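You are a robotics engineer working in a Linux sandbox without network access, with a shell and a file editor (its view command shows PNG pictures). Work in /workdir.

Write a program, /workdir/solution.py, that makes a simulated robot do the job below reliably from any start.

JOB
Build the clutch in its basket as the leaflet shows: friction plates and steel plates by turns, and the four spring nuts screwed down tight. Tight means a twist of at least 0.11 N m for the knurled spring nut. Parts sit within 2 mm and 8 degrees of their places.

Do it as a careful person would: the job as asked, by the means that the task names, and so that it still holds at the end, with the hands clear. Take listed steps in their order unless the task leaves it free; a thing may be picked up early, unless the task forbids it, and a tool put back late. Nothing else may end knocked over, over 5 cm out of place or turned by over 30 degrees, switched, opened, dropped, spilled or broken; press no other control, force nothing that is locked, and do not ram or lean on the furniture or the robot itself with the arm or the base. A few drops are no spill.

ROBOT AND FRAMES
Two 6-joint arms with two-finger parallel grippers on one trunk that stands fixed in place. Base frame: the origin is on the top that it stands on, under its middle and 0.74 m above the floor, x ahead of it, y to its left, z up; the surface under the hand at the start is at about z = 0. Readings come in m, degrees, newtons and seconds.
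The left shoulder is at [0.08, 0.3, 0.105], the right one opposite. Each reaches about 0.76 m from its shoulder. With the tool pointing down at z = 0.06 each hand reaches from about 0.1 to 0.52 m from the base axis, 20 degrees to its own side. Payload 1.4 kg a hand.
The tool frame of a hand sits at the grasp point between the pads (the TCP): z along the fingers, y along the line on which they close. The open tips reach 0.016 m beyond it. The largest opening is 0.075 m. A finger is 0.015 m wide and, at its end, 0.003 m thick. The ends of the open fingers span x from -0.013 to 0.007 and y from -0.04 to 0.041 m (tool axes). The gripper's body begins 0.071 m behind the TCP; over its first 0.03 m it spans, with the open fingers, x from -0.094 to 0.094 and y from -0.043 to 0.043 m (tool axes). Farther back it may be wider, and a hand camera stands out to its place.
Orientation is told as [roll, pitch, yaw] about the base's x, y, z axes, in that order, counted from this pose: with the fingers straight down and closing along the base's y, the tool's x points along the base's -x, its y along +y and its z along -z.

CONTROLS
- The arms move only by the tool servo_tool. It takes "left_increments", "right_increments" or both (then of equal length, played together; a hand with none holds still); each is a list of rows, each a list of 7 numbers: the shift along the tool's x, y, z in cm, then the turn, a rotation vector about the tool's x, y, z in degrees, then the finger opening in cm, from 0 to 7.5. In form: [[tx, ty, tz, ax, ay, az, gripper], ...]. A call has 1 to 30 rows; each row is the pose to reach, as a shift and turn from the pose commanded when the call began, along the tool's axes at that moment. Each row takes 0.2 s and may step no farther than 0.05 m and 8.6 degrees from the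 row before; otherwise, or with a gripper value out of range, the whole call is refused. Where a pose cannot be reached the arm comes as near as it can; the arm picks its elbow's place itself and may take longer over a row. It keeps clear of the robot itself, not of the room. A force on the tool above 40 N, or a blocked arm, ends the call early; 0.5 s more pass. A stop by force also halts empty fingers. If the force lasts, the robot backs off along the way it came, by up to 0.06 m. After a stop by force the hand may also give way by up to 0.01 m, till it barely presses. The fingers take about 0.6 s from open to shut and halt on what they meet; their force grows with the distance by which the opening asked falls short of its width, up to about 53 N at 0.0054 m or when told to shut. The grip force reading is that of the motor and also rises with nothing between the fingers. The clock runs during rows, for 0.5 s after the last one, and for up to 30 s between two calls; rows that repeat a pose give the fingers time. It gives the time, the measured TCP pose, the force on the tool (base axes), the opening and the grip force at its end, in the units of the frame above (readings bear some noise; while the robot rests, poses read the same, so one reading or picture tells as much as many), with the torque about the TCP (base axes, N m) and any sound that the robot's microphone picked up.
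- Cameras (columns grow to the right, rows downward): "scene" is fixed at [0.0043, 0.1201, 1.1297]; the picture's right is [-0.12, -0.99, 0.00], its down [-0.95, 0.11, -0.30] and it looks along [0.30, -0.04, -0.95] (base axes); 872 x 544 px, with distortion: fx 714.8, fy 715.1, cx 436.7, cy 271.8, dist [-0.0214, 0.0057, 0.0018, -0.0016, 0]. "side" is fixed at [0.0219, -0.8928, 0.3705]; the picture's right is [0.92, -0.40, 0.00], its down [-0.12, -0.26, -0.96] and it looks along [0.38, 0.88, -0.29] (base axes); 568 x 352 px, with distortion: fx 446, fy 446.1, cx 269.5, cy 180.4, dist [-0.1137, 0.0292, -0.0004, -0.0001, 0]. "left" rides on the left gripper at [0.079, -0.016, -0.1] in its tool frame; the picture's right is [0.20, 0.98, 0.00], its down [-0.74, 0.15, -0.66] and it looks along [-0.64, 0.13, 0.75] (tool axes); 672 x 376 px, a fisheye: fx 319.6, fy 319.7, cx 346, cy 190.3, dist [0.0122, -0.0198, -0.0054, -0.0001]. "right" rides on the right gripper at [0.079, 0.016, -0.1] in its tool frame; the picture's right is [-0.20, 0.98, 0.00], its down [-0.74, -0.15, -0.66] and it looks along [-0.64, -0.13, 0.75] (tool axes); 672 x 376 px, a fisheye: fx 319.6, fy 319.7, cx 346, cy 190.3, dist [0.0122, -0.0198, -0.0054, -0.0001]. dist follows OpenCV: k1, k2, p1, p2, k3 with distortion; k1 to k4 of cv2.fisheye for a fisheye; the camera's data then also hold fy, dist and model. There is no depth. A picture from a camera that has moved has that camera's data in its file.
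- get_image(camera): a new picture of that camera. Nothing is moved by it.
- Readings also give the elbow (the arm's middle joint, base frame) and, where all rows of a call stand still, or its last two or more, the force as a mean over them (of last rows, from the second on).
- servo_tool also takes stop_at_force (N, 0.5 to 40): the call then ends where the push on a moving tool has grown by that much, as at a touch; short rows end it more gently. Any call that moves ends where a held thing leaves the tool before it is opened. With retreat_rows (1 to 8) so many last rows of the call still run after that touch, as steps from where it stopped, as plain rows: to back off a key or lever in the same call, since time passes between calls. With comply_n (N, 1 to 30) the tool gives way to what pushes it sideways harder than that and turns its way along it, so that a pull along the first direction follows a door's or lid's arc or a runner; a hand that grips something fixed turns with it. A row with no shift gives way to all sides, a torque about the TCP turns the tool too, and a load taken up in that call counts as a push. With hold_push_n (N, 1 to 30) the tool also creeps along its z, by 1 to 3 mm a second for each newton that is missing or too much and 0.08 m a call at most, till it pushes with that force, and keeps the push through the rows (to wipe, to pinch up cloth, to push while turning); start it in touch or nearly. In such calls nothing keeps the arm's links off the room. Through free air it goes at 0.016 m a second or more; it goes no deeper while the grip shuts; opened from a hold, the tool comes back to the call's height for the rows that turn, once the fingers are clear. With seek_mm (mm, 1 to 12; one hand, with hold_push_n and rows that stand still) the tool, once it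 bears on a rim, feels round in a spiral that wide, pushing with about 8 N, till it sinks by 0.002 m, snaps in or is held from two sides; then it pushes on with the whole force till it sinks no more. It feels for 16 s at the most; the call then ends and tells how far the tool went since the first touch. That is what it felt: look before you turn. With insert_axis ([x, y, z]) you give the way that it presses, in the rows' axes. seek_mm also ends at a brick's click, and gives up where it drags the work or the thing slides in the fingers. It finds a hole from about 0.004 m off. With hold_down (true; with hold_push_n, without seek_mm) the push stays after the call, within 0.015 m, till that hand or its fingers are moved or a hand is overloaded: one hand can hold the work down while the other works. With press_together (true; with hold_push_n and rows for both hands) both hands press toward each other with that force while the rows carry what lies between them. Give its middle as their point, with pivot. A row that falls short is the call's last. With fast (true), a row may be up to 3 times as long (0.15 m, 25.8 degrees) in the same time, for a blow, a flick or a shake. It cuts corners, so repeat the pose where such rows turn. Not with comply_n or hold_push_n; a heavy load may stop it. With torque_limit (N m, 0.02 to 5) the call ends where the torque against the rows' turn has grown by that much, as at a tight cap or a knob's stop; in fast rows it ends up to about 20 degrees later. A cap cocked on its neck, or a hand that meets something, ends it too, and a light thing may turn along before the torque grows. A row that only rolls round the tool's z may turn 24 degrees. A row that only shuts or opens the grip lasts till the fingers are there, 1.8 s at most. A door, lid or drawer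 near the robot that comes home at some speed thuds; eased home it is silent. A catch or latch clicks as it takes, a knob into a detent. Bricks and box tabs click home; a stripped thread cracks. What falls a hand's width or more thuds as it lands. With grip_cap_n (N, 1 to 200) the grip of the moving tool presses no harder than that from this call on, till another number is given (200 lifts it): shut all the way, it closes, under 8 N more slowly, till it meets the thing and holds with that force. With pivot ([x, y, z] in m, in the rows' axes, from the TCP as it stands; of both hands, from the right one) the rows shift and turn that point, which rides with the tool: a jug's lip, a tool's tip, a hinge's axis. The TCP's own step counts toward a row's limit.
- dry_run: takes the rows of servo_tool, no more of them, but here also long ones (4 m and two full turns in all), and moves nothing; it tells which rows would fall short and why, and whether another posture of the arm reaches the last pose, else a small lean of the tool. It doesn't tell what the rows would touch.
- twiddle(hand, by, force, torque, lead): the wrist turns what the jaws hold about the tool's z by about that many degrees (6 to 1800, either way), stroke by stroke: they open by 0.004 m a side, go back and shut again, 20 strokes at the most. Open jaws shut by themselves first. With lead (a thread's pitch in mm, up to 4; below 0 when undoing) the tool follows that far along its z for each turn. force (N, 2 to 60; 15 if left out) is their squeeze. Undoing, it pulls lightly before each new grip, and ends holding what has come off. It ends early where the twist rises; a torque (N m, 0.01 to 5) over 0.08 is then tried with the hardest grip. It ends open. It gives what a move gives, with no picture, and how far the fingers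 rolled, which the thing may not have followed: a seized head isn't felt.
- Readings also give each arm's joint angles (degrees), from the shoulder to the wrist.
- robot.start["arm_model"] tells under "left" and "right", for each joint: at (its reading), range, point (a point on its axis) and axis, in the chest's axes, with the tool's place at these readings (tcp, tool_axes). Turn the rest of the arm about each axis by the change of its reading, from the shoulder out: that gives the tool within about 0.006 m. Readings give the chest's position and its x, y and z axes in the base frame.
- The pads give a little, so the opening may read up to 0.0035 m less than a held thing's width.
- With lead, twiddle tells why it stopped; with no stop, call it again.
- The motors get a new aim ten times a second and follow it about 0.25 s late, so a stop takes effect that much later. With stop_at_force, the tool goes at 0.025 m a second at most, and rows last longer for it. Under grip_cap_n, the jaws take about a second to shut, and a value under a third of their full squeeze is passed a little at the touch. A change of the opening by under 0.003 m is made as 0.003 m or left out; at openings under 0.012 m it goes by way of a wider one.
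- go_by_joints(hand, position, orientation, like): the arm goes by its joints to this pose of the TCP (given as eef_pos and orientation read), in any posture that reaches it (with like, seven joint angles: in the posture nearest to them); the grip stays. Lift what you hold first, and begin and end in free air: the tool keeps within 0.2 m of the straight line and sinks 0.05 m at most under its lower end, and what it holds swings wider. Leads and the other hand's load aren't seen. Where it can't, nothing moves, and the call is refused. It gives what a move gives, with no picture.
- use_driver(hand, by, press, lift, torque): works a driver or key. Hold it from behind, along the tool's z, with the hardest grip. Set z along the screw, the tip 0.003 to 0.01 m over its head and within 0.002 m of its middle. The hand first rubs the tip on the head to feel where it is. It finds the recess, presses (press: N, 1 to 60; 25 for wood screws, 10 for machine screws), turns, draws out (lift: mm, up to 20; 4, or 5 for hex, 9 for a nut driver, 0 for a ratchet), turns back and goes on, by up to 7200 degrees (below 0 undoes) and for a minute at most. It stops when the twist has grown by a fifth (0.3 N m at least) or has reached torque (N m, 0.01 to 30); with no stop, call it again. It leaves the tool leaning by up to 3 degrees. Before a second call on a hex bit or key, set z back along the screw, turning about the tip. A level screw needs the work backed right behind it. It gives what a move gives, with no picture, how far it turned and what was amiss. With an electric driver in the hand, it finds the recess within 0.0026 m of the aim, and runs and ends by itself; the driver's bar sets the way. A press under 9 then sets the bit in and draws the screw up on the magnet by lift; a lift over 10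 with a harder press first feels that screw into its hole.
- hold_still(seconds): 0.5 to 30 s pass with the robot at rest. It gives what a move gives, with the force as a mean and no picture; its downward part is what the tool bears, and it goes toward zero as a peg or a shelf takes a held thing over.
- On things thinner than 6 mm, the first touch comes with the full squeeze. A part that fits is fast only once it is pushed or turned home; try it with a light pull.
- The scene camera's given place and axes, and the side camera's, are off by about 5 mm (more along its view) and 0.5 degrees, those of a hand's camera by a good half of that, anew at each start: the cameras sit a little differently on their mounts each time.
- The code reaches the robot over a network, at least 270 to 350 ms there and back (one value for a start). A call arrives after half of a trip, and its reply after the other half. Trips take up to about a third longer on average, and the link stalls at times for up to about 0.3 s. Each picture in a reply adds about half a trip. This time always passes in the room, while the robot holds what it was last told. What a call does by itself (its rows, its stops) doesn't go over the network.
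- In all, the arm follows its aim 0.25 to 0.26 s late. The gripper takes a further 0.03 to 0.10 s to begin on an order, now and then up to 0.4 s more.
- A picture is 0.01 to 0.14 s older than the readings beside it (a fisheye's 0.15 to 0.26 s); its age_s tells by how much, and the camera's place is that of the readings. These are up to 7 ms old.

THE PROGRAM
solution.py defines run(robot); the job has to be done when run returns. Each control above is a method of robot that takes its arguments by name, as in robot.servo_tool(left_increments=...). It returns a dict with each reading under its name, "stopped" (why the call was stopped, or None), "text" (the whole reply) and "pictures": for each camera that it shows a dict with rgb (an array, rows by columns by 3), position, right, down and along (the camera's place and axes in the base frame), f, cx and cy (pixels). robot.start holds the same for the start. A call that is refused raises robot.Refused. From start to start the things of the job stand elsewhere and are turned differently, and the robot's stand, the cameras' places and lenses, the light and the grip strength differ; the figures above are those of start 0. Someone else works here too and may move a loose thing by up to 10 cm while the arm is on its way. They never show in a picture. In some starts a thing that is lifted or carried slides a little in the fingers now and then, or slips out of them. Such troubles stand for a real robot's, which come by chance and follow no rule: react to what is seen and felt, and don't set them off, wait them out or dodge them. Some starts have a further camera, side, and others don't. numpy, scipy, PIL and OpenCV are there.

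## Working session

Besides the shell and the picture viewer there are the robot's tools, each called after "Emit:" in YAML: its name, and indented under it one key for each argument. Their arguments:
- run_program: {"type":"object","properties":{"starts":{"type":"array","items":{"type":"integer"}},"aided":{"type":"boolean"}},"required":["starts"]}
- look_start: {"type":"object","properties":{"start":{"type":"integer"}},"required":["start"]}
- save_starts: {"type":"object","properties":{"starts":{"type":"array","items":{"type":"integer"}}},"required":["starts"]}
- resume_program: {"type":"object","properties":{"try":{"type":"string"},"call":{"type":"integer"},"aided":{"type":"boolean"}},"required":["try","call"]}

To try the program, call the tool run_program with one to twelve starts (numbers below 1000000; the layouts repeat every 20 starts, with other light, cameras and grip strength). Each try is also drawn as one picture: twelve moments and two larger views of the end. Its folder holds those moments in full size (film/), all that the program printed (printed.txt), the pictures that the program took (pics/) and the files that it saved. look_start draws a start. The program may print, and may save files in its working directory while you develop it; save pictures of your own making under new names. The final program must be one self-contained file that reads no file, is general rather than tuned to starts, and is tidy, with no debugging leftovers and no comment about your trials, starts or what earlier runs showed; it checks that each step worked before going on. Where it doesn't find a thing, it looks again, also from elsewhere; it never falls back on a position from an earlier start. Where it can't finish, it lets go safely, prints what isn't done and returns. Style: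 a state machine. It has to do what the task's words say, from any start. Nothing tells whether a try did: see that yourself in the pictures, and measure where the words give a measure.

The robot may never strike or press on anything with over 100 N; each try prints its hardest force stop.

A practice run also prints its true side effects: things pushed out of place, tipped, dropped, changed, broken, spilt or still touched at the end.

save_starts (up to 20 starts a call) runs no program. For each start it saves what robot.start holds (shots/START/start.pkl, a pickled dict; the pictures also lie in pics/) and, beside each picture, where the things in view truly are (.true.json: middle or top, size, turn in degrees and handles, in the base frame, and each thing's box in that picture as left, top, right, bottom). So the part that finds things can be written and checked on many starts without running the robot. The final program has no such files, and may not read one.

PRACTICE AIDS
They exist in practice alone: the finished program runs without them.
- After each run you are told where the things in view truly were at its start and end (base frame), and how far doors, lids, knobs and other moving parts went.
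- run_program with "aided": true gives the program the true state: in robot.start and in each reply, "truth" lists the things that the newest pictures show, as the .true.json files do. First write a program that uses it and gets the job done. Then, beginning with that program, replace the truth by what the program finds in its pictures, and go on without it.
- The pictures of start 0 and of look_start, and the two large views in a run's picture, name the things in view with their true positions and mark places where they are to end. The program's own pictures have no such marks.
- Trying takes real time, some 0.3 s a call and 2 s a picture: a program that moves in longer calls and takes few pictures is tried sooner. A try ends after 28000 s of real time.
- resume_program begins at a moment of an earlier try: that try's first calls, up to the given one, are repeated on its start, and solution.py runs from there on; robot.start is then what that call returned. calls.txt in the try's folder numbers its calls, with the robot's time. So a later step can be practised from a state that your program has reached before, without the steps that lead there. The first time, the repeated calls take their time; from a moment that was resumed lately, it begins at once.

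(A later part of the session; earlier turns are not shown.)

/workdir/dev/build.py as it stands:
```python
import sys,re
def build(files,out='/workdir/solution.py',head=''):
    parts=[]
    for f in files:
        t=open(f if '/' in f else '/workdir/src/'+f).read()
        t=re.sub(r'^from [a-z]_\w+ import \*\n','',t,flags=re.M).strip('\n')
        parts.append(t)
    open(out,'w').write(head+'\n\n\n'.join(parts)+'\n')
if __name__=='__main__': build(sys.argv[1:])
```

```bash
cd /workdir; head -30 runs/042*/trace.txt; head -30 runs/042*/moves.txt | cut -c1-200
```

```text
211 t0 plan 
    left ASIDE cost 7.6 at [368.7  51.8  45.9] tilt 61 lean 32/36 goal z 22 gap 4 held [40.7  0.  33.5] 0s
216 t0 pick 
    v0 hub 0.61 n317 d [ 1.6  0.  -0.1] [ 0.1 -0.1 -0. ]
    arrive 4 [ 1.5 -0.7  2.4]
    width 67.1 held [42.7  0.9 34.6]
230 t433 study_load 
    width 67.1 held [42.7  0.9 34.6]
230 t433 set_aside 
    arrive 4 [-0.2 -0.2 -0.2]
241 t456 inspect 
    v1 hub 0.52 n364 d [ -0.4 -13.3  -3.9] [ 0.2 -0.2 -0.3]
245 t461 plan 
    left final cost 0.5 at [459.9  45.4   0.1] tilt 0 lean 10/10 goal z 41 gap 4 held [ 4.2  0.  52.3] 0s
250 t461 pick 
    v2 hub 0.44 n413 d [1.6 0.5 0.3] [-0.2 -0.   0.3]
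    arrive 4 [-0.1  0.6 -3.2]
    width 62.8 held [ 2.6  1.1 51.2]
265 t494 study_load 
  TROUBLE the hub slipped out
265 t494 recover 
268 t501 track 
  TROUBLE Traceback (most recent call last):
  File "solution.py", line 2612, in state
    try: nxt=inner(self)
             ~~~~~^^^^^^
  File "solution.py", line 2060, in track
    poses = self.overview().fallen(part.kind, self.scene, part.at * [1, 1, 0.3], things)
  File "solution.py", line 2591, in _logfallen
    P=_fallen(s,kind,*a); say('    FALLEN v%d'%s.view.no,[(p[:3,3].round().tolist(),round(tilt_of(p)/DEG)) for p in P]); return P
218 t409.9 pick servo l r18 g7.50 [431.9  63.  111.6] [-30.4, -8.4, -23.9] w 75.0 ff 0 F [1.4, -0.8, 1.7] M [0.06, 0.01, 0.0]  LAG [-1.9 -1.9 -2.3] q [-0.1  0.1  0.6 -0.3 -0.7 -0.2] sag [-0.  -0.1 -0.
220 t412.7 pick servo l r7 g7.50 [426.2  54.5  91.4] [-31.0, -7.5, -23.8] w 75.0 ff 0 F [5.4, -1.9, 0.8] M [0.03, -0.02, -0.02]  LAG [-1.6 -2.8  4.6] q [-0.2 -0.7  0.3 -0.3 -0.4  0.5] sag [ 0.1 -0.3  
221 t415.1 pick servo l r8 g7.50 [424.   43.3  75. ] [-31.0, -7.4, -23.4] w 75.0 ff 0 F [3.2, -0.6, 1.0] M [-0.03, 0.02, -0.04]  LAG [-0.8 -0.4 -1. ] q [-0.1  0.1  0.1 -0.   0.2  0.1] sag [-0.  -0.2  
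222 t416.9 pick servo l r5 g7.50 [427.3  49.7  90. ] [-30.8, -7.9, -23.7] w 75.0 ff 0 F [-5.3, 0.9, -0.4] M [-0.01, -0.04, 0.01]  LAG [ 0.8  1.6 -2. ] q [ 0.3  0.4 -0.   0.1 -0.3 -0.2] sag [-0.  -0.2 
223 t419.1 pick servo l r7 g7.50 [425.5  43.7  78.9] [-31.1, -7.9, -23.8] w 75.0 ff 0 F [1.3, -0.1, 1.9] M [0.07, 0.01, -0.04]  LAG [-2.  -1.4 -3.1] q [-0.2  0.2  0.4 -0.2 -0.1  0.6] sag [-0.  -0.2  0
224 t420.8 pick servo l r4 g7.50 [427.4  50.8  87.8] [-31.0, -7.9, -23.6] w 75.0 ff 0 F [-2.0, -0.1, -2.2] M [0.01, -0.04, 0.05]  LAG [1.1 1.3 4.6] q [ 0.1 -0.5 -0.3  0.3  0.3 -0.1] sag [-0.  -0.2  0.
225 t423.0 pick servo l r7 g7.50 [424.1  44.5  72.2] [-31.1, -7.3, -23.3] w 75.0 ff 0 F [3.6, -0.7, 0.4] M [0.0, 0.03, -0.03]  LAG [-0.5 -1.3  1. ] q [-0.3  0.3 -0.8  0.7  0.3  0.1] sag [-0.  -0.2  0.
226 t424.8 pick servo l r5 g7.50 [427.7  49.4  90.7] [-31.0, -7.7, -23.2] w 75.0 ff 0 F [-6.3, 2.9, -2.1] M [0.02, -0.02, 0.03]  LAG [ 1.1  1.9 -2.3] q [ 0.2  0.5 -0.4  0.3  0.1 -0.6] sag [-0.  -0.2  
227 t427.0 pick servo l r7 g7.50 [426.5  43.   79.6] [-31.1, -7.8, -23.4] w 75.0 ff 0 F [-0.1, -0.4, 0.6] M [0.01, -0.01, -0.04]  LAG [-2.2 -0.5 -4. ] q [-0.3  0.3  0.4 -0.1  0.3  0.2] sag [-0.  -0.2 
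228 t428.5 pick servo l r2 g7.00 [426.2  42.7  79.1] [-30.8, -7.7, -23.5] w 69.9 ff 0 F [0.8, -0.1, 1.3] M [-0.04, 0.03, -0.06]  LAG [-1.9 -0.2 -3.5] q [-0.1  0.2  0.5 -0.2 -0.   0.1] sag [-0.  -0.2  
229 t430.3 pick servo l r4 g0.00 [426.6  42.8  78.9] [-30.7, -7.9, -23.5] w 67.1 ff 53 F [0.8, 0.7, 0.9] M [0.01, -0.01, 0.0]  LAG [-2.3 -0.3 -3.3] q [-0.1  0.3  0.3  0.1 -0.1  0.1] sag [-0.  -0.2  0.
230 t433.1 pick servo l r10 g0.00 [429.7  44.9 106.5] [-29.9, -8.2, -23.8] w 67.1 ff 53 F [-5.8, 2.7, -5.6] M [-0.1, -0.08, 0.02]  LAG [-3.4 -1.6  6.4] q [-0.  -0.1 -0.9  1.4 -0.9  0.5] sag [-0.  -0.2
232 t437.8 set_aside servo l r17 g0.00 [465.5  40.8  95. ] [1.2, -35.6, -74.5] w 67.1 ff 52 F [5.7, -1.6, -2.0] M [-0.04, 0.05, 0.04]  LAG [ 4.5 -4.9 19.8] q [-0.1 -1.9 -0.4 -1.2 -0.5 -0.5] sag [-0.  
233 t440.2 set_aside servo l r8 g0.00 [470.6  38.7  82.8] [3.3, -37.2, -76.2] w 67.1 ff 53 F [2.9, -1.2, -1.4] M [0.03, -0.02, 0.04]  LAG [ 4.7 -5.3 15.2] q [-0.  -1.6  0.2 -1.8 -0.9 -0.4] sag [ 0.  -
234 t441.8 set_aside servo l r4 g0.00 [470.7  43.7  86. ] [3.1, -36.7, -76.2] w 67.1 ff 52 F [-0.4, 0.3, -5.2] M [-0.04, -0.07, 0.07]  LAG [ 6.7 -3.8 24.3] q [ 0.3 -2.1 -0.9 -1.  -1.1 -0.3] sag [ 0.  
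235 t444.0 set_aside servo l r7 g0.00 [471.6  39.2  81.9] [3.5, -36.8, -76.3] w 67.1 ff 53 F [-4.2, 3.4, -3.2] M [0.02, -0.04, -0.04]  LAG [ 5.4 -7.5  6.7] q [-0.3 -0.2 -0.3 -1.9 -0.6  0.4] sag [ 0.  
236 t445.6 set_aside servo l r4 g0.00 [471.5  42.5  86.6] [3.2, -36.8, -76.4] w 67.1 ff 53 F [-1.5, -0.1, -4.9] M [-0.01, -0.11, 0.07]  LAG [ 7.3 -4.5 24. ] q [ 0.2 -1.8 -1.2 -0.9 -1.  -0.1] sag [ 0. 
237 t447.9 set_aside servo l r7 g0.00 [474.8  35.1  82.5] [3.9, -37.2, -76.5] w 67.1 ff 53 F [-1.4, 0.8, -1.1] M [-0.03, 0.0, -0.03]  LAG [ 5.6 -6.3  9.4] q [-0.1 -0.3 -0.7 -1.3 -0.6  0.2] sag [ 0.  -
238 t449.5 set_aside servo l r4 g0.00 [471.6  42.4  85.7] [3.3, -36.7, -76.2] w 67.1 ff 53 F [3.7, -3.3, -2.7] M [-0.03, -0.07, 0.06]  LAG [ 3.8 -1.9 20.7] q [ 0.4 -2.1 -0.3 -0.7 -1.3 -0.5] sag [ 0.  
239 t451.7 set_aside servo l r7 g0.00 [473.3  36.6  82.1] [3.6, -37.2, -76.5] w 67.1 ff 53 F [0.1, 0.6, -2.1] M [0.01, 0.02, -0.04]  LAG [ 3.8 -5.9  6.7] q [-0.2 -0.4 -0.1 -1.6 -0.5  0.3] sag [ 0.  -1
240 t453.7 set_aside servo l r6 g7.50 [477.3  33.9  84.2] [4.6, -38.2, -77.0] w 75.0 ff 0 F [-0.9, 2.5, -0.8] M [0.08, -0.02, 0.01]  LAG [-0.2 -3.2  4.6] q [-0.2 -0.3 -0.2 -0.2 -0.4  0.1] sag [ 0.  -1
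241 t456.3 set_aside servo l r9 g7.50 [473.1  47.8 101.6] [4.0, -38.0, -76.6] w 75.0 ff 0 F [1.0, -0.7, -1.5] M [0.03, 0.0, 0.07]  LAG [0.5 1.4 9.5] q [ 0.3 -1.2  0.   0.1 -0.3 -0.4] sag [-0.  -0.2  0
244 t461.2 inspect servo l r17 g7.50 [450.4  37.2 108. ] [11.3, 23.0, -131.1] w 75.0 ff 0 F [-0.5, 0.1, 2.4] M [-0.04, 0.03, 0.01]  LAG [-1.3  0.2 -3.8] q [-0.3  0.4  0.4  0.   0.5 -0.2] sag [ 0.  -0.
252 t467.5 pick servo l r13 g7.50 [470.   45.4 105.3] [5.3, -13.8, -76.5] w 75.0 ff 0 F [-9.0, 6.0, -4.0] M [-0.03, -0.08, -0.07]  LAG [0.1 1.1 1.8] q [ 0.3 -0.3  0.   0.  -0.3  0.4] sag [-0.  -0.3  0
253 t469.5 pick servo l r6 g7.50 [470.5  45.2  95.6] [4.4, -13.0, -76.2] w 75.0 ff 0 F [1.1, -0.9, 0.7] M [0.04, 0.01, -0.02]  LAG [-0.6  0.5 -2.5] q [ 0.1  0.5 -0.3  0.3 -0.1  0.2] sag [-0.  -0.3  0.
255 t472.3 pick servo l r7 g7.50 [472.5  41.4  76.4] [3.7, -12.1, -76.0] w 75.0 ff 0 F [0.1, 0.9, 2.1] M [0.04, 0.01, -0.04]  LAG [-1.9  0.3 -6.6] q [-0.1  0.8  0.1  0.2 -0.   0.4] sag [-0.  -0.2  0.1
256 t475.0 pick servo l r9 g7.50 [472.3  39.1  55. ] [2.8, -11.8, -75.5] w 75.0 ff 0 F [1.7, -0.2, 1.8] M [0.07, 0.05, -0.05]  LAG [-1.8 -1.1 -4. ] q [-0.2  0.4  0.2 -0.1 -0.1  0.3] sag [ 0.1  0.1 -0.
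257 t476.9 pick servo l r5 g7.50 [474.5  42.1  71.7] [3.5, -12.0, -75.4] w 75.0 ff 0 F [0.1, -0.8, -0.1] M [0.01, 0.02, -0.01]  LAG [ 0.1  2.3 -3.4] q [ 0.1  0.6 -0.3  0.4  0.2 -0.3] sag [ 0.1  0.1 -0
258 t479.3 pick servo l r8 g7.50 [473.   39.1  54.1] [2.7, -11.6, -75.5] w 75.0 ff 0 F [3.4, -1.6, 1.4] M [0.05, -0.02, 0.01]  LAG [-1.4 -1.2  0.7] q [-0.2 -0.2  0.1  0.  -0.1  0. ] sag [ 0.1  0.1 -0.
259 t481.2 pick servo l r5 g7.50 [473.9  41.   78.7] [3.7, -12.3, -75.5] w 75.0 ff 0 F [-5.5, 3.8, -2.5] M [-0.04, 0.04, -0.03]  LAG [ 1.3  3.1 -0.7] q [ 0.3 -0.1  0.3 -0.1  0.2 -0.4] sag [ 0.1  0.1 -
```

View /workdir/runs/042_start185/film.png

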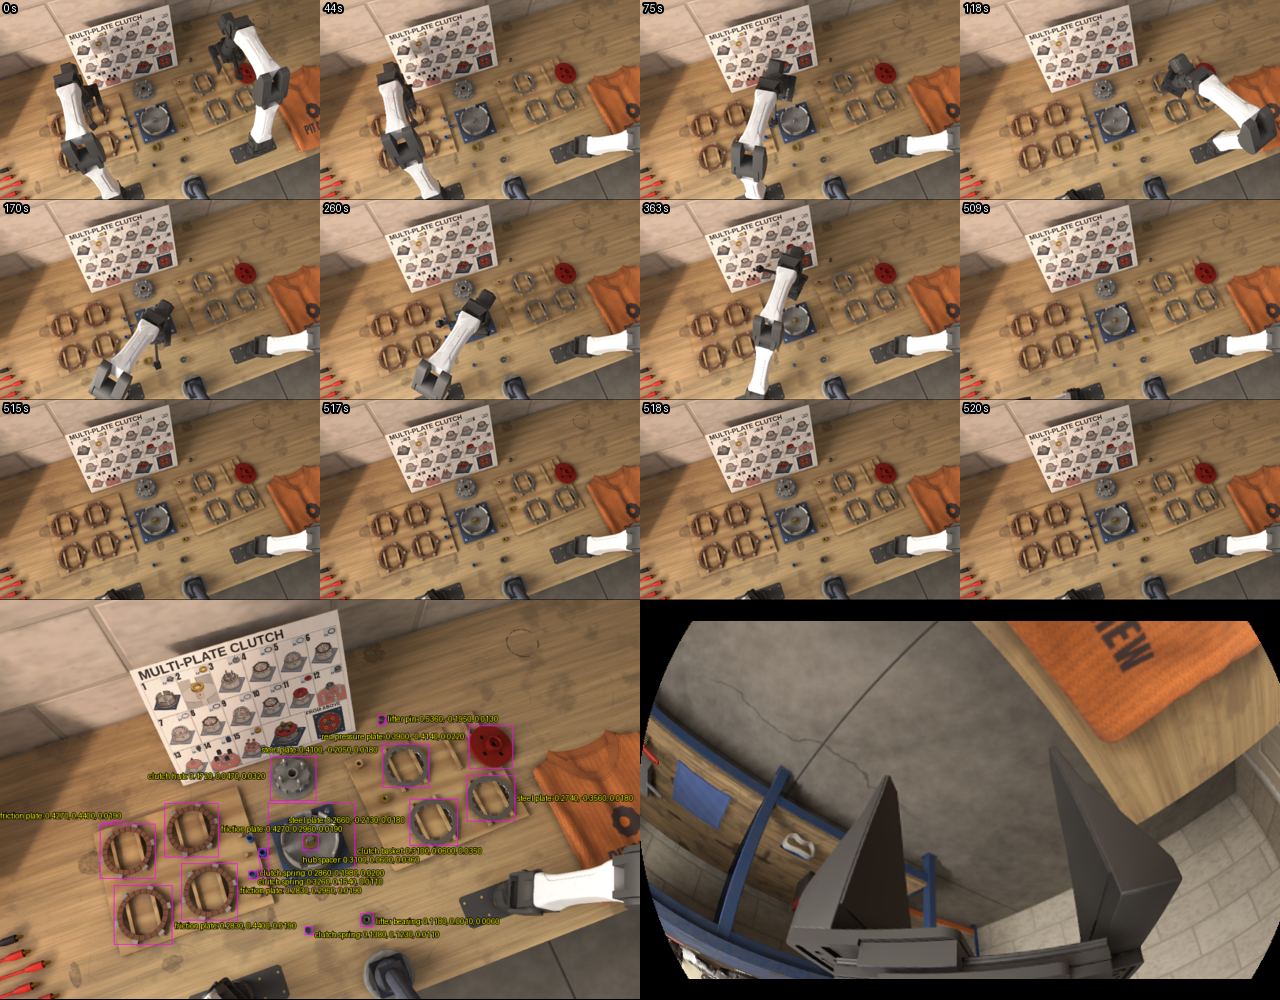

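```bash
cd /workdir; sed -n 30,42p runs/042*/moves.txt | cut -c1-250; cat src/e_arm.py; python3 dev/show.py 042_start185:1,2 2 1.0
```

```text
259 t481.2 pick servo l r5 g7.50 [473.9  41.   78.7] [3.7, -12.3, -75.5] w 75.0 ff 0 F [-5.5, 3.8, -2.5] M [-0.04, 0.04, -0.03]  LAG [ 1.3  3.1 -0.7] q [ 0.3 -0.1  0.3 -0.1  0.2 -0.4] sag [ 0.1  0.1 -0.1  0.3 -0.   0.1]
260 t483.6 pick servo l r8 g7.50 [473.3  39.1  59.3] [3.0, -11.7, -75.6] w 75.0 ff 0 F [0.6, -0.8, 1.9] M [0.06, 0.05, 0.0]  LAG [-1.4 -0.9 -4.6] q [-0.1  0.4  0.3 -0.2 -0.2 -0.1] sag [ 0.1  0.1 -0.1  0.3 -0.   0.1]
261 t485.4 pick servo l r4 g7.50 [474.8  41.8  77.7] [3.6, -12.3, -75.4] w 75.0 ff 0 F [4.4, -3.2, 1.0] M [0.1, 0.03, -0.01]  LAG [-0.2  1.5 -1.7] q [ 0.1 -0.5  1.2 -0.7  0.  -0.3] sag [ 0.1  0.1 -0.1  0.3 -0.   0.1]
262 t488.0 pick servo l r9 g7.50 [473.1  39.6  53.6] [2.8, -11.4, -75.5] w 75.0 ff 0 F [4.7, -3.6, 0.3] M [0.02, 0.02, -0.01]  LAG [-0.6 -1.2  5.3] q [-0.2 -0.6 -0.   0.1  0.   0.1] sag [ 0.1  0.1 -0.1  0.3 -0.   0.1]
263 t489.2 pick servo l r2 g7.00 [472.8  39.7  55.5] [2.8, -11.4, -75.5] w 69.9 ff 0 F [-2.6, 1.8, -1.8] M [-0.04, -0.03, -0.01]  LAG [-0.3 -1.3  3.4] q [-0.1 -0.6  0.4 -0.3  0.   0. ] sag [ 0.1  0.1 -0.1  0.3 -0.   0.1]
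264 t491.4 pick servo l r4 g0.00 [472.3  39.7  55.5] [2.7, -11.4, -75.5] w 67.3 ff 53 F [-5.9, 4.0, -0.5] M [-0.1, -0.13, 0.0]  LAG [ 0.2 -1.3  3.4] q [-0.1 -0.6  0.3 -0.3  0.1  0. ] sag [ 0.1  0.1 -0.1  0.3 -0.   0.1]
265 t494.2 pick servo l r10 g0.00 [471.   42.   80.4] [3.7, -12.7, -75.6] w 62.8 ff 52 F [6.3, -3.8, -0.6] M [0.03, -0.04, 0.0]  LAG [ 1.7 -0.7 16.3] q [ 0.1 -1.7 -0.6  0.2  0.   0.1] sag [ 0.1  0.1 -0.1  0.3 -0.   0.1]
266 t496.4 recover servo l r6 g6.88 [471.9  41.2  85.4] [4.1, -13.2, -75.7] w 68.8 ff 0 F [1.7, -1.8, -1.1] M [0.01, 0.03, 0.0]  LAG [ 0.8  0.1 11.3] q [ 0.1 -1.4  0.1 -0.1  0.1  0.1] sag [ 0.  -0.6 -0.2  0.1  0.1  0.1]
267 t498.6 recover servo l r7 g6.88 [469.3  48.  105.5] [4.7, -14.0, -75.4] w 68.8 ff 0 F [3.6, -2.7, 1.7] M [0.01, -0.04, 0.02]  LAG [0.2 1.1 7.1] q [ 0.2 -0.7 -0.3  0.4 -0.2 -0.5] sag [ 0.1  0.1 -0.1  0.3 -0.   0.1]
268 t501.2 recover servo l r9 g6.88 [470.2  47.  136.5] [12.4, -21.7, -78.1] w 68.8 ff 0 F [1.8, -2.3, 0.9] M [0.07, 0.05, 0.07]  LAG [-0.  -0.4  6.5] q [-0.  -0.9  0.2 -0.3 -0.1 -0.1] sag [ 0.1  0.1 -0.1  0.3 -0.   0.1]
270 t508.6 track servo l r30 g6.88 [ 84.7 672.4 189. ] [3.4, -16.3, 75.9] w 68.8 ff 0 F [0.8, 4.6, 2.5] M [0.01, 0.01, -0.03] 
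271 t511.4 track servo l r10 g6.88 [-106.8  598.6  200.4] [3.0, -14.4, 118.5] w 68.8 ff 0 F [-2.1, 6.8, 5.2] M [-0.02, -0.06, -0.05]  LAG [-1.8 -1.5  2.8] q [ 0.3 -0.3 -0.3  0.2  0.3  0.2] sag [ 0.1 -0.2 -0.1  0.  -0.   0.1]
from c_view import *
from d_kin import *


# ---------------------------------------------------------------- moving an arm

STICK = np.array([0.2, 0.52, 0.33, 0.2, 0.33, 0.26]) * DEG  # lag of a moving joint, from friction
ROW_SHIFT, ROW_TURN = 32.0, 7.0 * DEG
OPEN = 75.0


class Arm:
    """Takes true poses, and makes up for the errors of the readings and for the joints' friction.

    errors: shift and turn of the base (6), zero offsets (6) and give under weight (6) of the
    joints, shift of the fingers (3), shift and turn of the camera on its mount (6).
    """

    def __init__(self, robot, side):
        self.robot, self.side = robot, side
        self.sign = 1 if side == "left" else -1
        self.chain = Chain(robot.start["arm_model"][side], np.array(robot.start["chest position"]))
        self.errors = np.zeros(27)
        self.sag = np.zeros(6)
        self.grip = OPEN
        self.barred = []  # postures in which the arm would meet the robot itself
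        self.read(robot.start)
        self.mount = inv(self.chain.pose(self.q)) @ camera_frame(robot.start["pictures"][side])
        self.command, self.sure = None, False

    def read(self, reply):
        turn = Rot.from_euler("xyz", reply[self.side + "_orientation"], degrees=True).as_matrix()
        self.q = self.chain.joints(frame(turn @ DOWN, np.array(reply[self.side + "_eef_pos"]) * 1000))
        self.width = reply[self.side + "_gripper_width"] * 1000
        self.reply = reply

    def footing(self, errors):
        return frame(p=self.chain.base) @ from_twist(errors[..., :6]) @ frame(p=-self.chain.base)

    def pose(self, q=None, errors=None):
        q = self.q if q is None else q
        errors = self.errors if errors is None else errors
        true = q + errors[..., 6:12] + errors[..., 12:18] * self.chain.weight(q)
        return self.footing(errors) @ self.chain.pose(true) @ frame(p=errors[..., 18:21])

    def eye(self, errors=None):
        """The camera's pose in the tool's frame."""
        return self.mount @ from_twist((self.errors if errors is None else errors)[..., 21:])

    def joints(self, T):
        true = self.chain.joints(inv(self.footing(self.errors)) @ T @ frame(p=-self.errors[18:21])) - self.errors[6:12]
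        return true - self.errors[12:18] * self.chain.weight(true)

    def eased(self, T):
        """Leans the tool outward about its grasp point as far as the wrist and the elbow need."""
        for _ in range(6):
            q = self.joints(T)
            excess = np.maximum(q[..., 3] - self.chain.high[3] + 4 * DEG, 0.3 * (28 * DEG - q[..., 2])).clip(0)
            T = frame(rotation(-excess[..., None] * about(Z, q[..., 0])[..., 1]) @ T[..., :3, :3], T[..., :3, 3])
        return T

    def strain(self, T):
        """What it costs to come near the joints' ends or a barred posture; infinite beyond them."""
        q = self.joints(T)
        margin = np.minimum(self.chain.margin(q), 0.4 * (q[..., 2] - 24 * DEG)) / DEG
        for posture in self.barred:
            margin = np.minimum(margin, 0.4 * norm(q - posture) / DEG)
        return np.where(margin > 2.5, np.maximum(8 - margin, 0) ** 2 / 60, np.inf)

    def rejoin(self):
        """Gives the arm a known command again; only in free air."""
        goal = self.eased(self.chain.pose(self.q))
        angles = Rot.from_matrix(goal[:3, :3] @ DOWN).as_euler("xyz", degrees=True)
        self.read(self.robot.go_by_joints(hand=self.side, position=(goal[:3, 3] / 1000).tolist(),
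                                          orientation=angles.tolist()))
        self.command, self.sure = goal, True

    def rows(self, commands):
        steps, last = to_twist(inv(self.command) @ commands), np.zeros(3)
        for turn in steps[:, 3:]:  # turns run on smoothly beyond half a circle
            last = turn[:] = min(turn, turn - 2 * np.pi * unit(turn), key=lambda vector: norm(vector - last))
        rows = np.c_[steps[:, :3] / 10, steps[:, 3:] / DEG, np.full(len(commands), self.grip / 10)]
        return {self.side + "_increments": rows.tolist()}

    def falls_short(self, poses):
        """For each of up to 30 true poses on a way, whether the robot's own check finds it out of reach."""
        text = self.robot.dry_run(**self.rows(self.chain.pose(self.joints(poses) + self.sag)))["text"]
        numbers = re.findall(r"\d+", "".join(re.findall(r"fall short: row ([\d, ]+)", text)))
        return np.isin(np.arange(len(poses)) + 1, np.array(numbers, int))

    def play(self, commands, **options):
        """Sends poses as rows, after as many as lead to the first; tells whether they all ran."""
        gap = to_twist(inv(self.command) @ commands[0])
        count = int(max(norm(gap[:3]) / (1.3 * ROW_SHIFT), norm(gap[3:]) / (1.15 * ROW_TURN)))
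        if count:
            commands = np.concatenate([between(self.command, commands[0], np.arange(1, count + 1) / (count + 1)), commands])
        for first in range(0, len(commands), 30):
            part = commands[first:first + 30]
            self.read(self.robot.servo_tool(**self.rows(part), **options))
            self.command = part[-1]
            if self.reply["stopped"] or "out of reach" in self.reply["text"]:
                self.command, self.sure = self.chain.pose(self.q), False
                return False
            lag = to_twist(inv(self.command) @ self.chain.pose(self.q))
            if norm(lag[:3]) > 28 or norm(lag[3:]) > 6 * DEG:
                return False
        return True

    def follow(self, path, free=True, pace=1.0, rest=2, **options):
        """Moves through true poses; in free air the lag that is left teaches the joints' sag."""
        before = self.q
        wanted = np.vstack([before, self.joints(np.reshape(path, (-1, 4, 4)))])
        poses = self.chain.pose(wanted)
        legs = to_twist(inv(poses[:-1]) @ poses[1:])
        length = np.r_[0, np.cumsum(np.maximum(norm(legs[:, :3]) / ROW_SHIFT, norm(legs[:, 3:]) / ROW_TURN) + 1e-6)]
        count = int(np.ceil(length[-1] / pace))
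        marks = np.r_[0, 0.3, np.arange(1, count + 1), count + 0.5, count + 0.8] / (count + 0.8) * length[-1]
        wanted = np.stack([np.interp(marks, length, column) for column in wanted.T], 1)
        lead, leads = np.zeros(6), []
        for step in np.diff(wanted, axis=0):
            lead = np.clip(lead + step / (0.12 * DEG), -1, 1)
            leads.append(lead)
        commands = np.clip(wanted[1:] + self.sag + STICK * leads, self.chain.low + 0.3 * DEG, self.chain.high - 0.3 * DEG)
        commands = np.vstack([commands] + [commands[-1]] * rest)
        if not self.play(self.chain.pose(commands), **options):
            return False
        if free and rest:
            lag = commands[-1] - self.q
            moved = np.abs(self.q - before) > 0.15 * DEG
            self.sag = np.where(moved, self.sag + 0.6 * (lag - STICK * lead - self.sag),
                                np.clip(self.sag, lag - STICK, lag + STICK)).clip(-2.5 * DEG, 2.5 * DEG)
        return True

    def set_grip(self, opening, rows=4, **options):
        self.grip = float(np.clip(opening, 0, OPEN))
        return self.play(np.array([self.command] * rows), **options)
```

View /workdir/tmp/a.png

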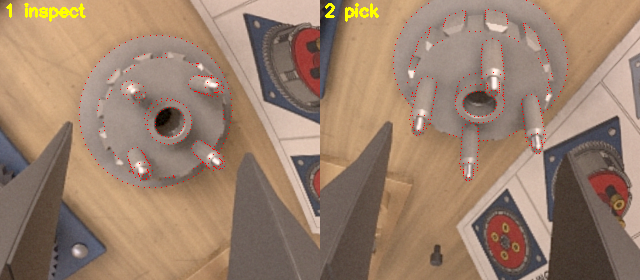

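```bash
cd /workdir; rm -rf tmp/src_v8; cp -r src tmp/src_v8; python3 dev/mk.py final; python3 tmp/lint.py; md5sum solution.py; cp solution.py tmp/final_v8.py; head -30 solution.py
```

```text
attrs never read set()
undefined set()
imports [(15, 'import re'), (17, 'import cv2'), (18, 'import numpy as np'), (19, 'from scipy.spatial.transform import Rotation as Rot')]
lines 2522 long []
['            print(f"{state.__name__}: {trouble}")', '            print(f"inspect: no {kind.name} at {part.at.round()}")', '        print("Not done:", ", ".join(step.kind.name for step in STEPS[done:]))', '        print("The clutch is built and its four nuts are tight.")']
aed14f18e6551c4d80f3790be274d27a  solution.py
"""Builds the clutch in its basket, in the leaflet's order: spacer, hub, four friction plates and three steel
plates by turns, pressure plate, bearing, pin, four springs, and four nuts screwed down to a torque.

The scene camera finds the things, and the hands' cameras measure them by fitting models of their edges.
Job is the state machine. After set_out and calibrate, each part goes through

    survey -> choose -> inspect -> plan -> pick -> study_load -> align -> lower -> release -> check

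and a nut also through catch_thread, reach_nut and screw. A part that is not found leads to search, one that
has slipped out of the fingers to track, one that lies badly to set_aside or turn_over, one that does not sit
right to mend or press, and any other trouble to recover.
The job ends in finish, or in give_up when one part has had too many setbacks.
"""

import re

import cv2
import numpy as np
from scipy.spatial.transform import Rotation as Rot

DEG = np.pi / 180
X, Y, Z = np.eye(3)
DOWN = np.diag([-1.0, 1.0, -1.0])  # the tool's axes with the fingers straight down


class Trouble(Exception):
    """A step did not go as it should."""


# ---------------------------------------------------------------- geometry
```

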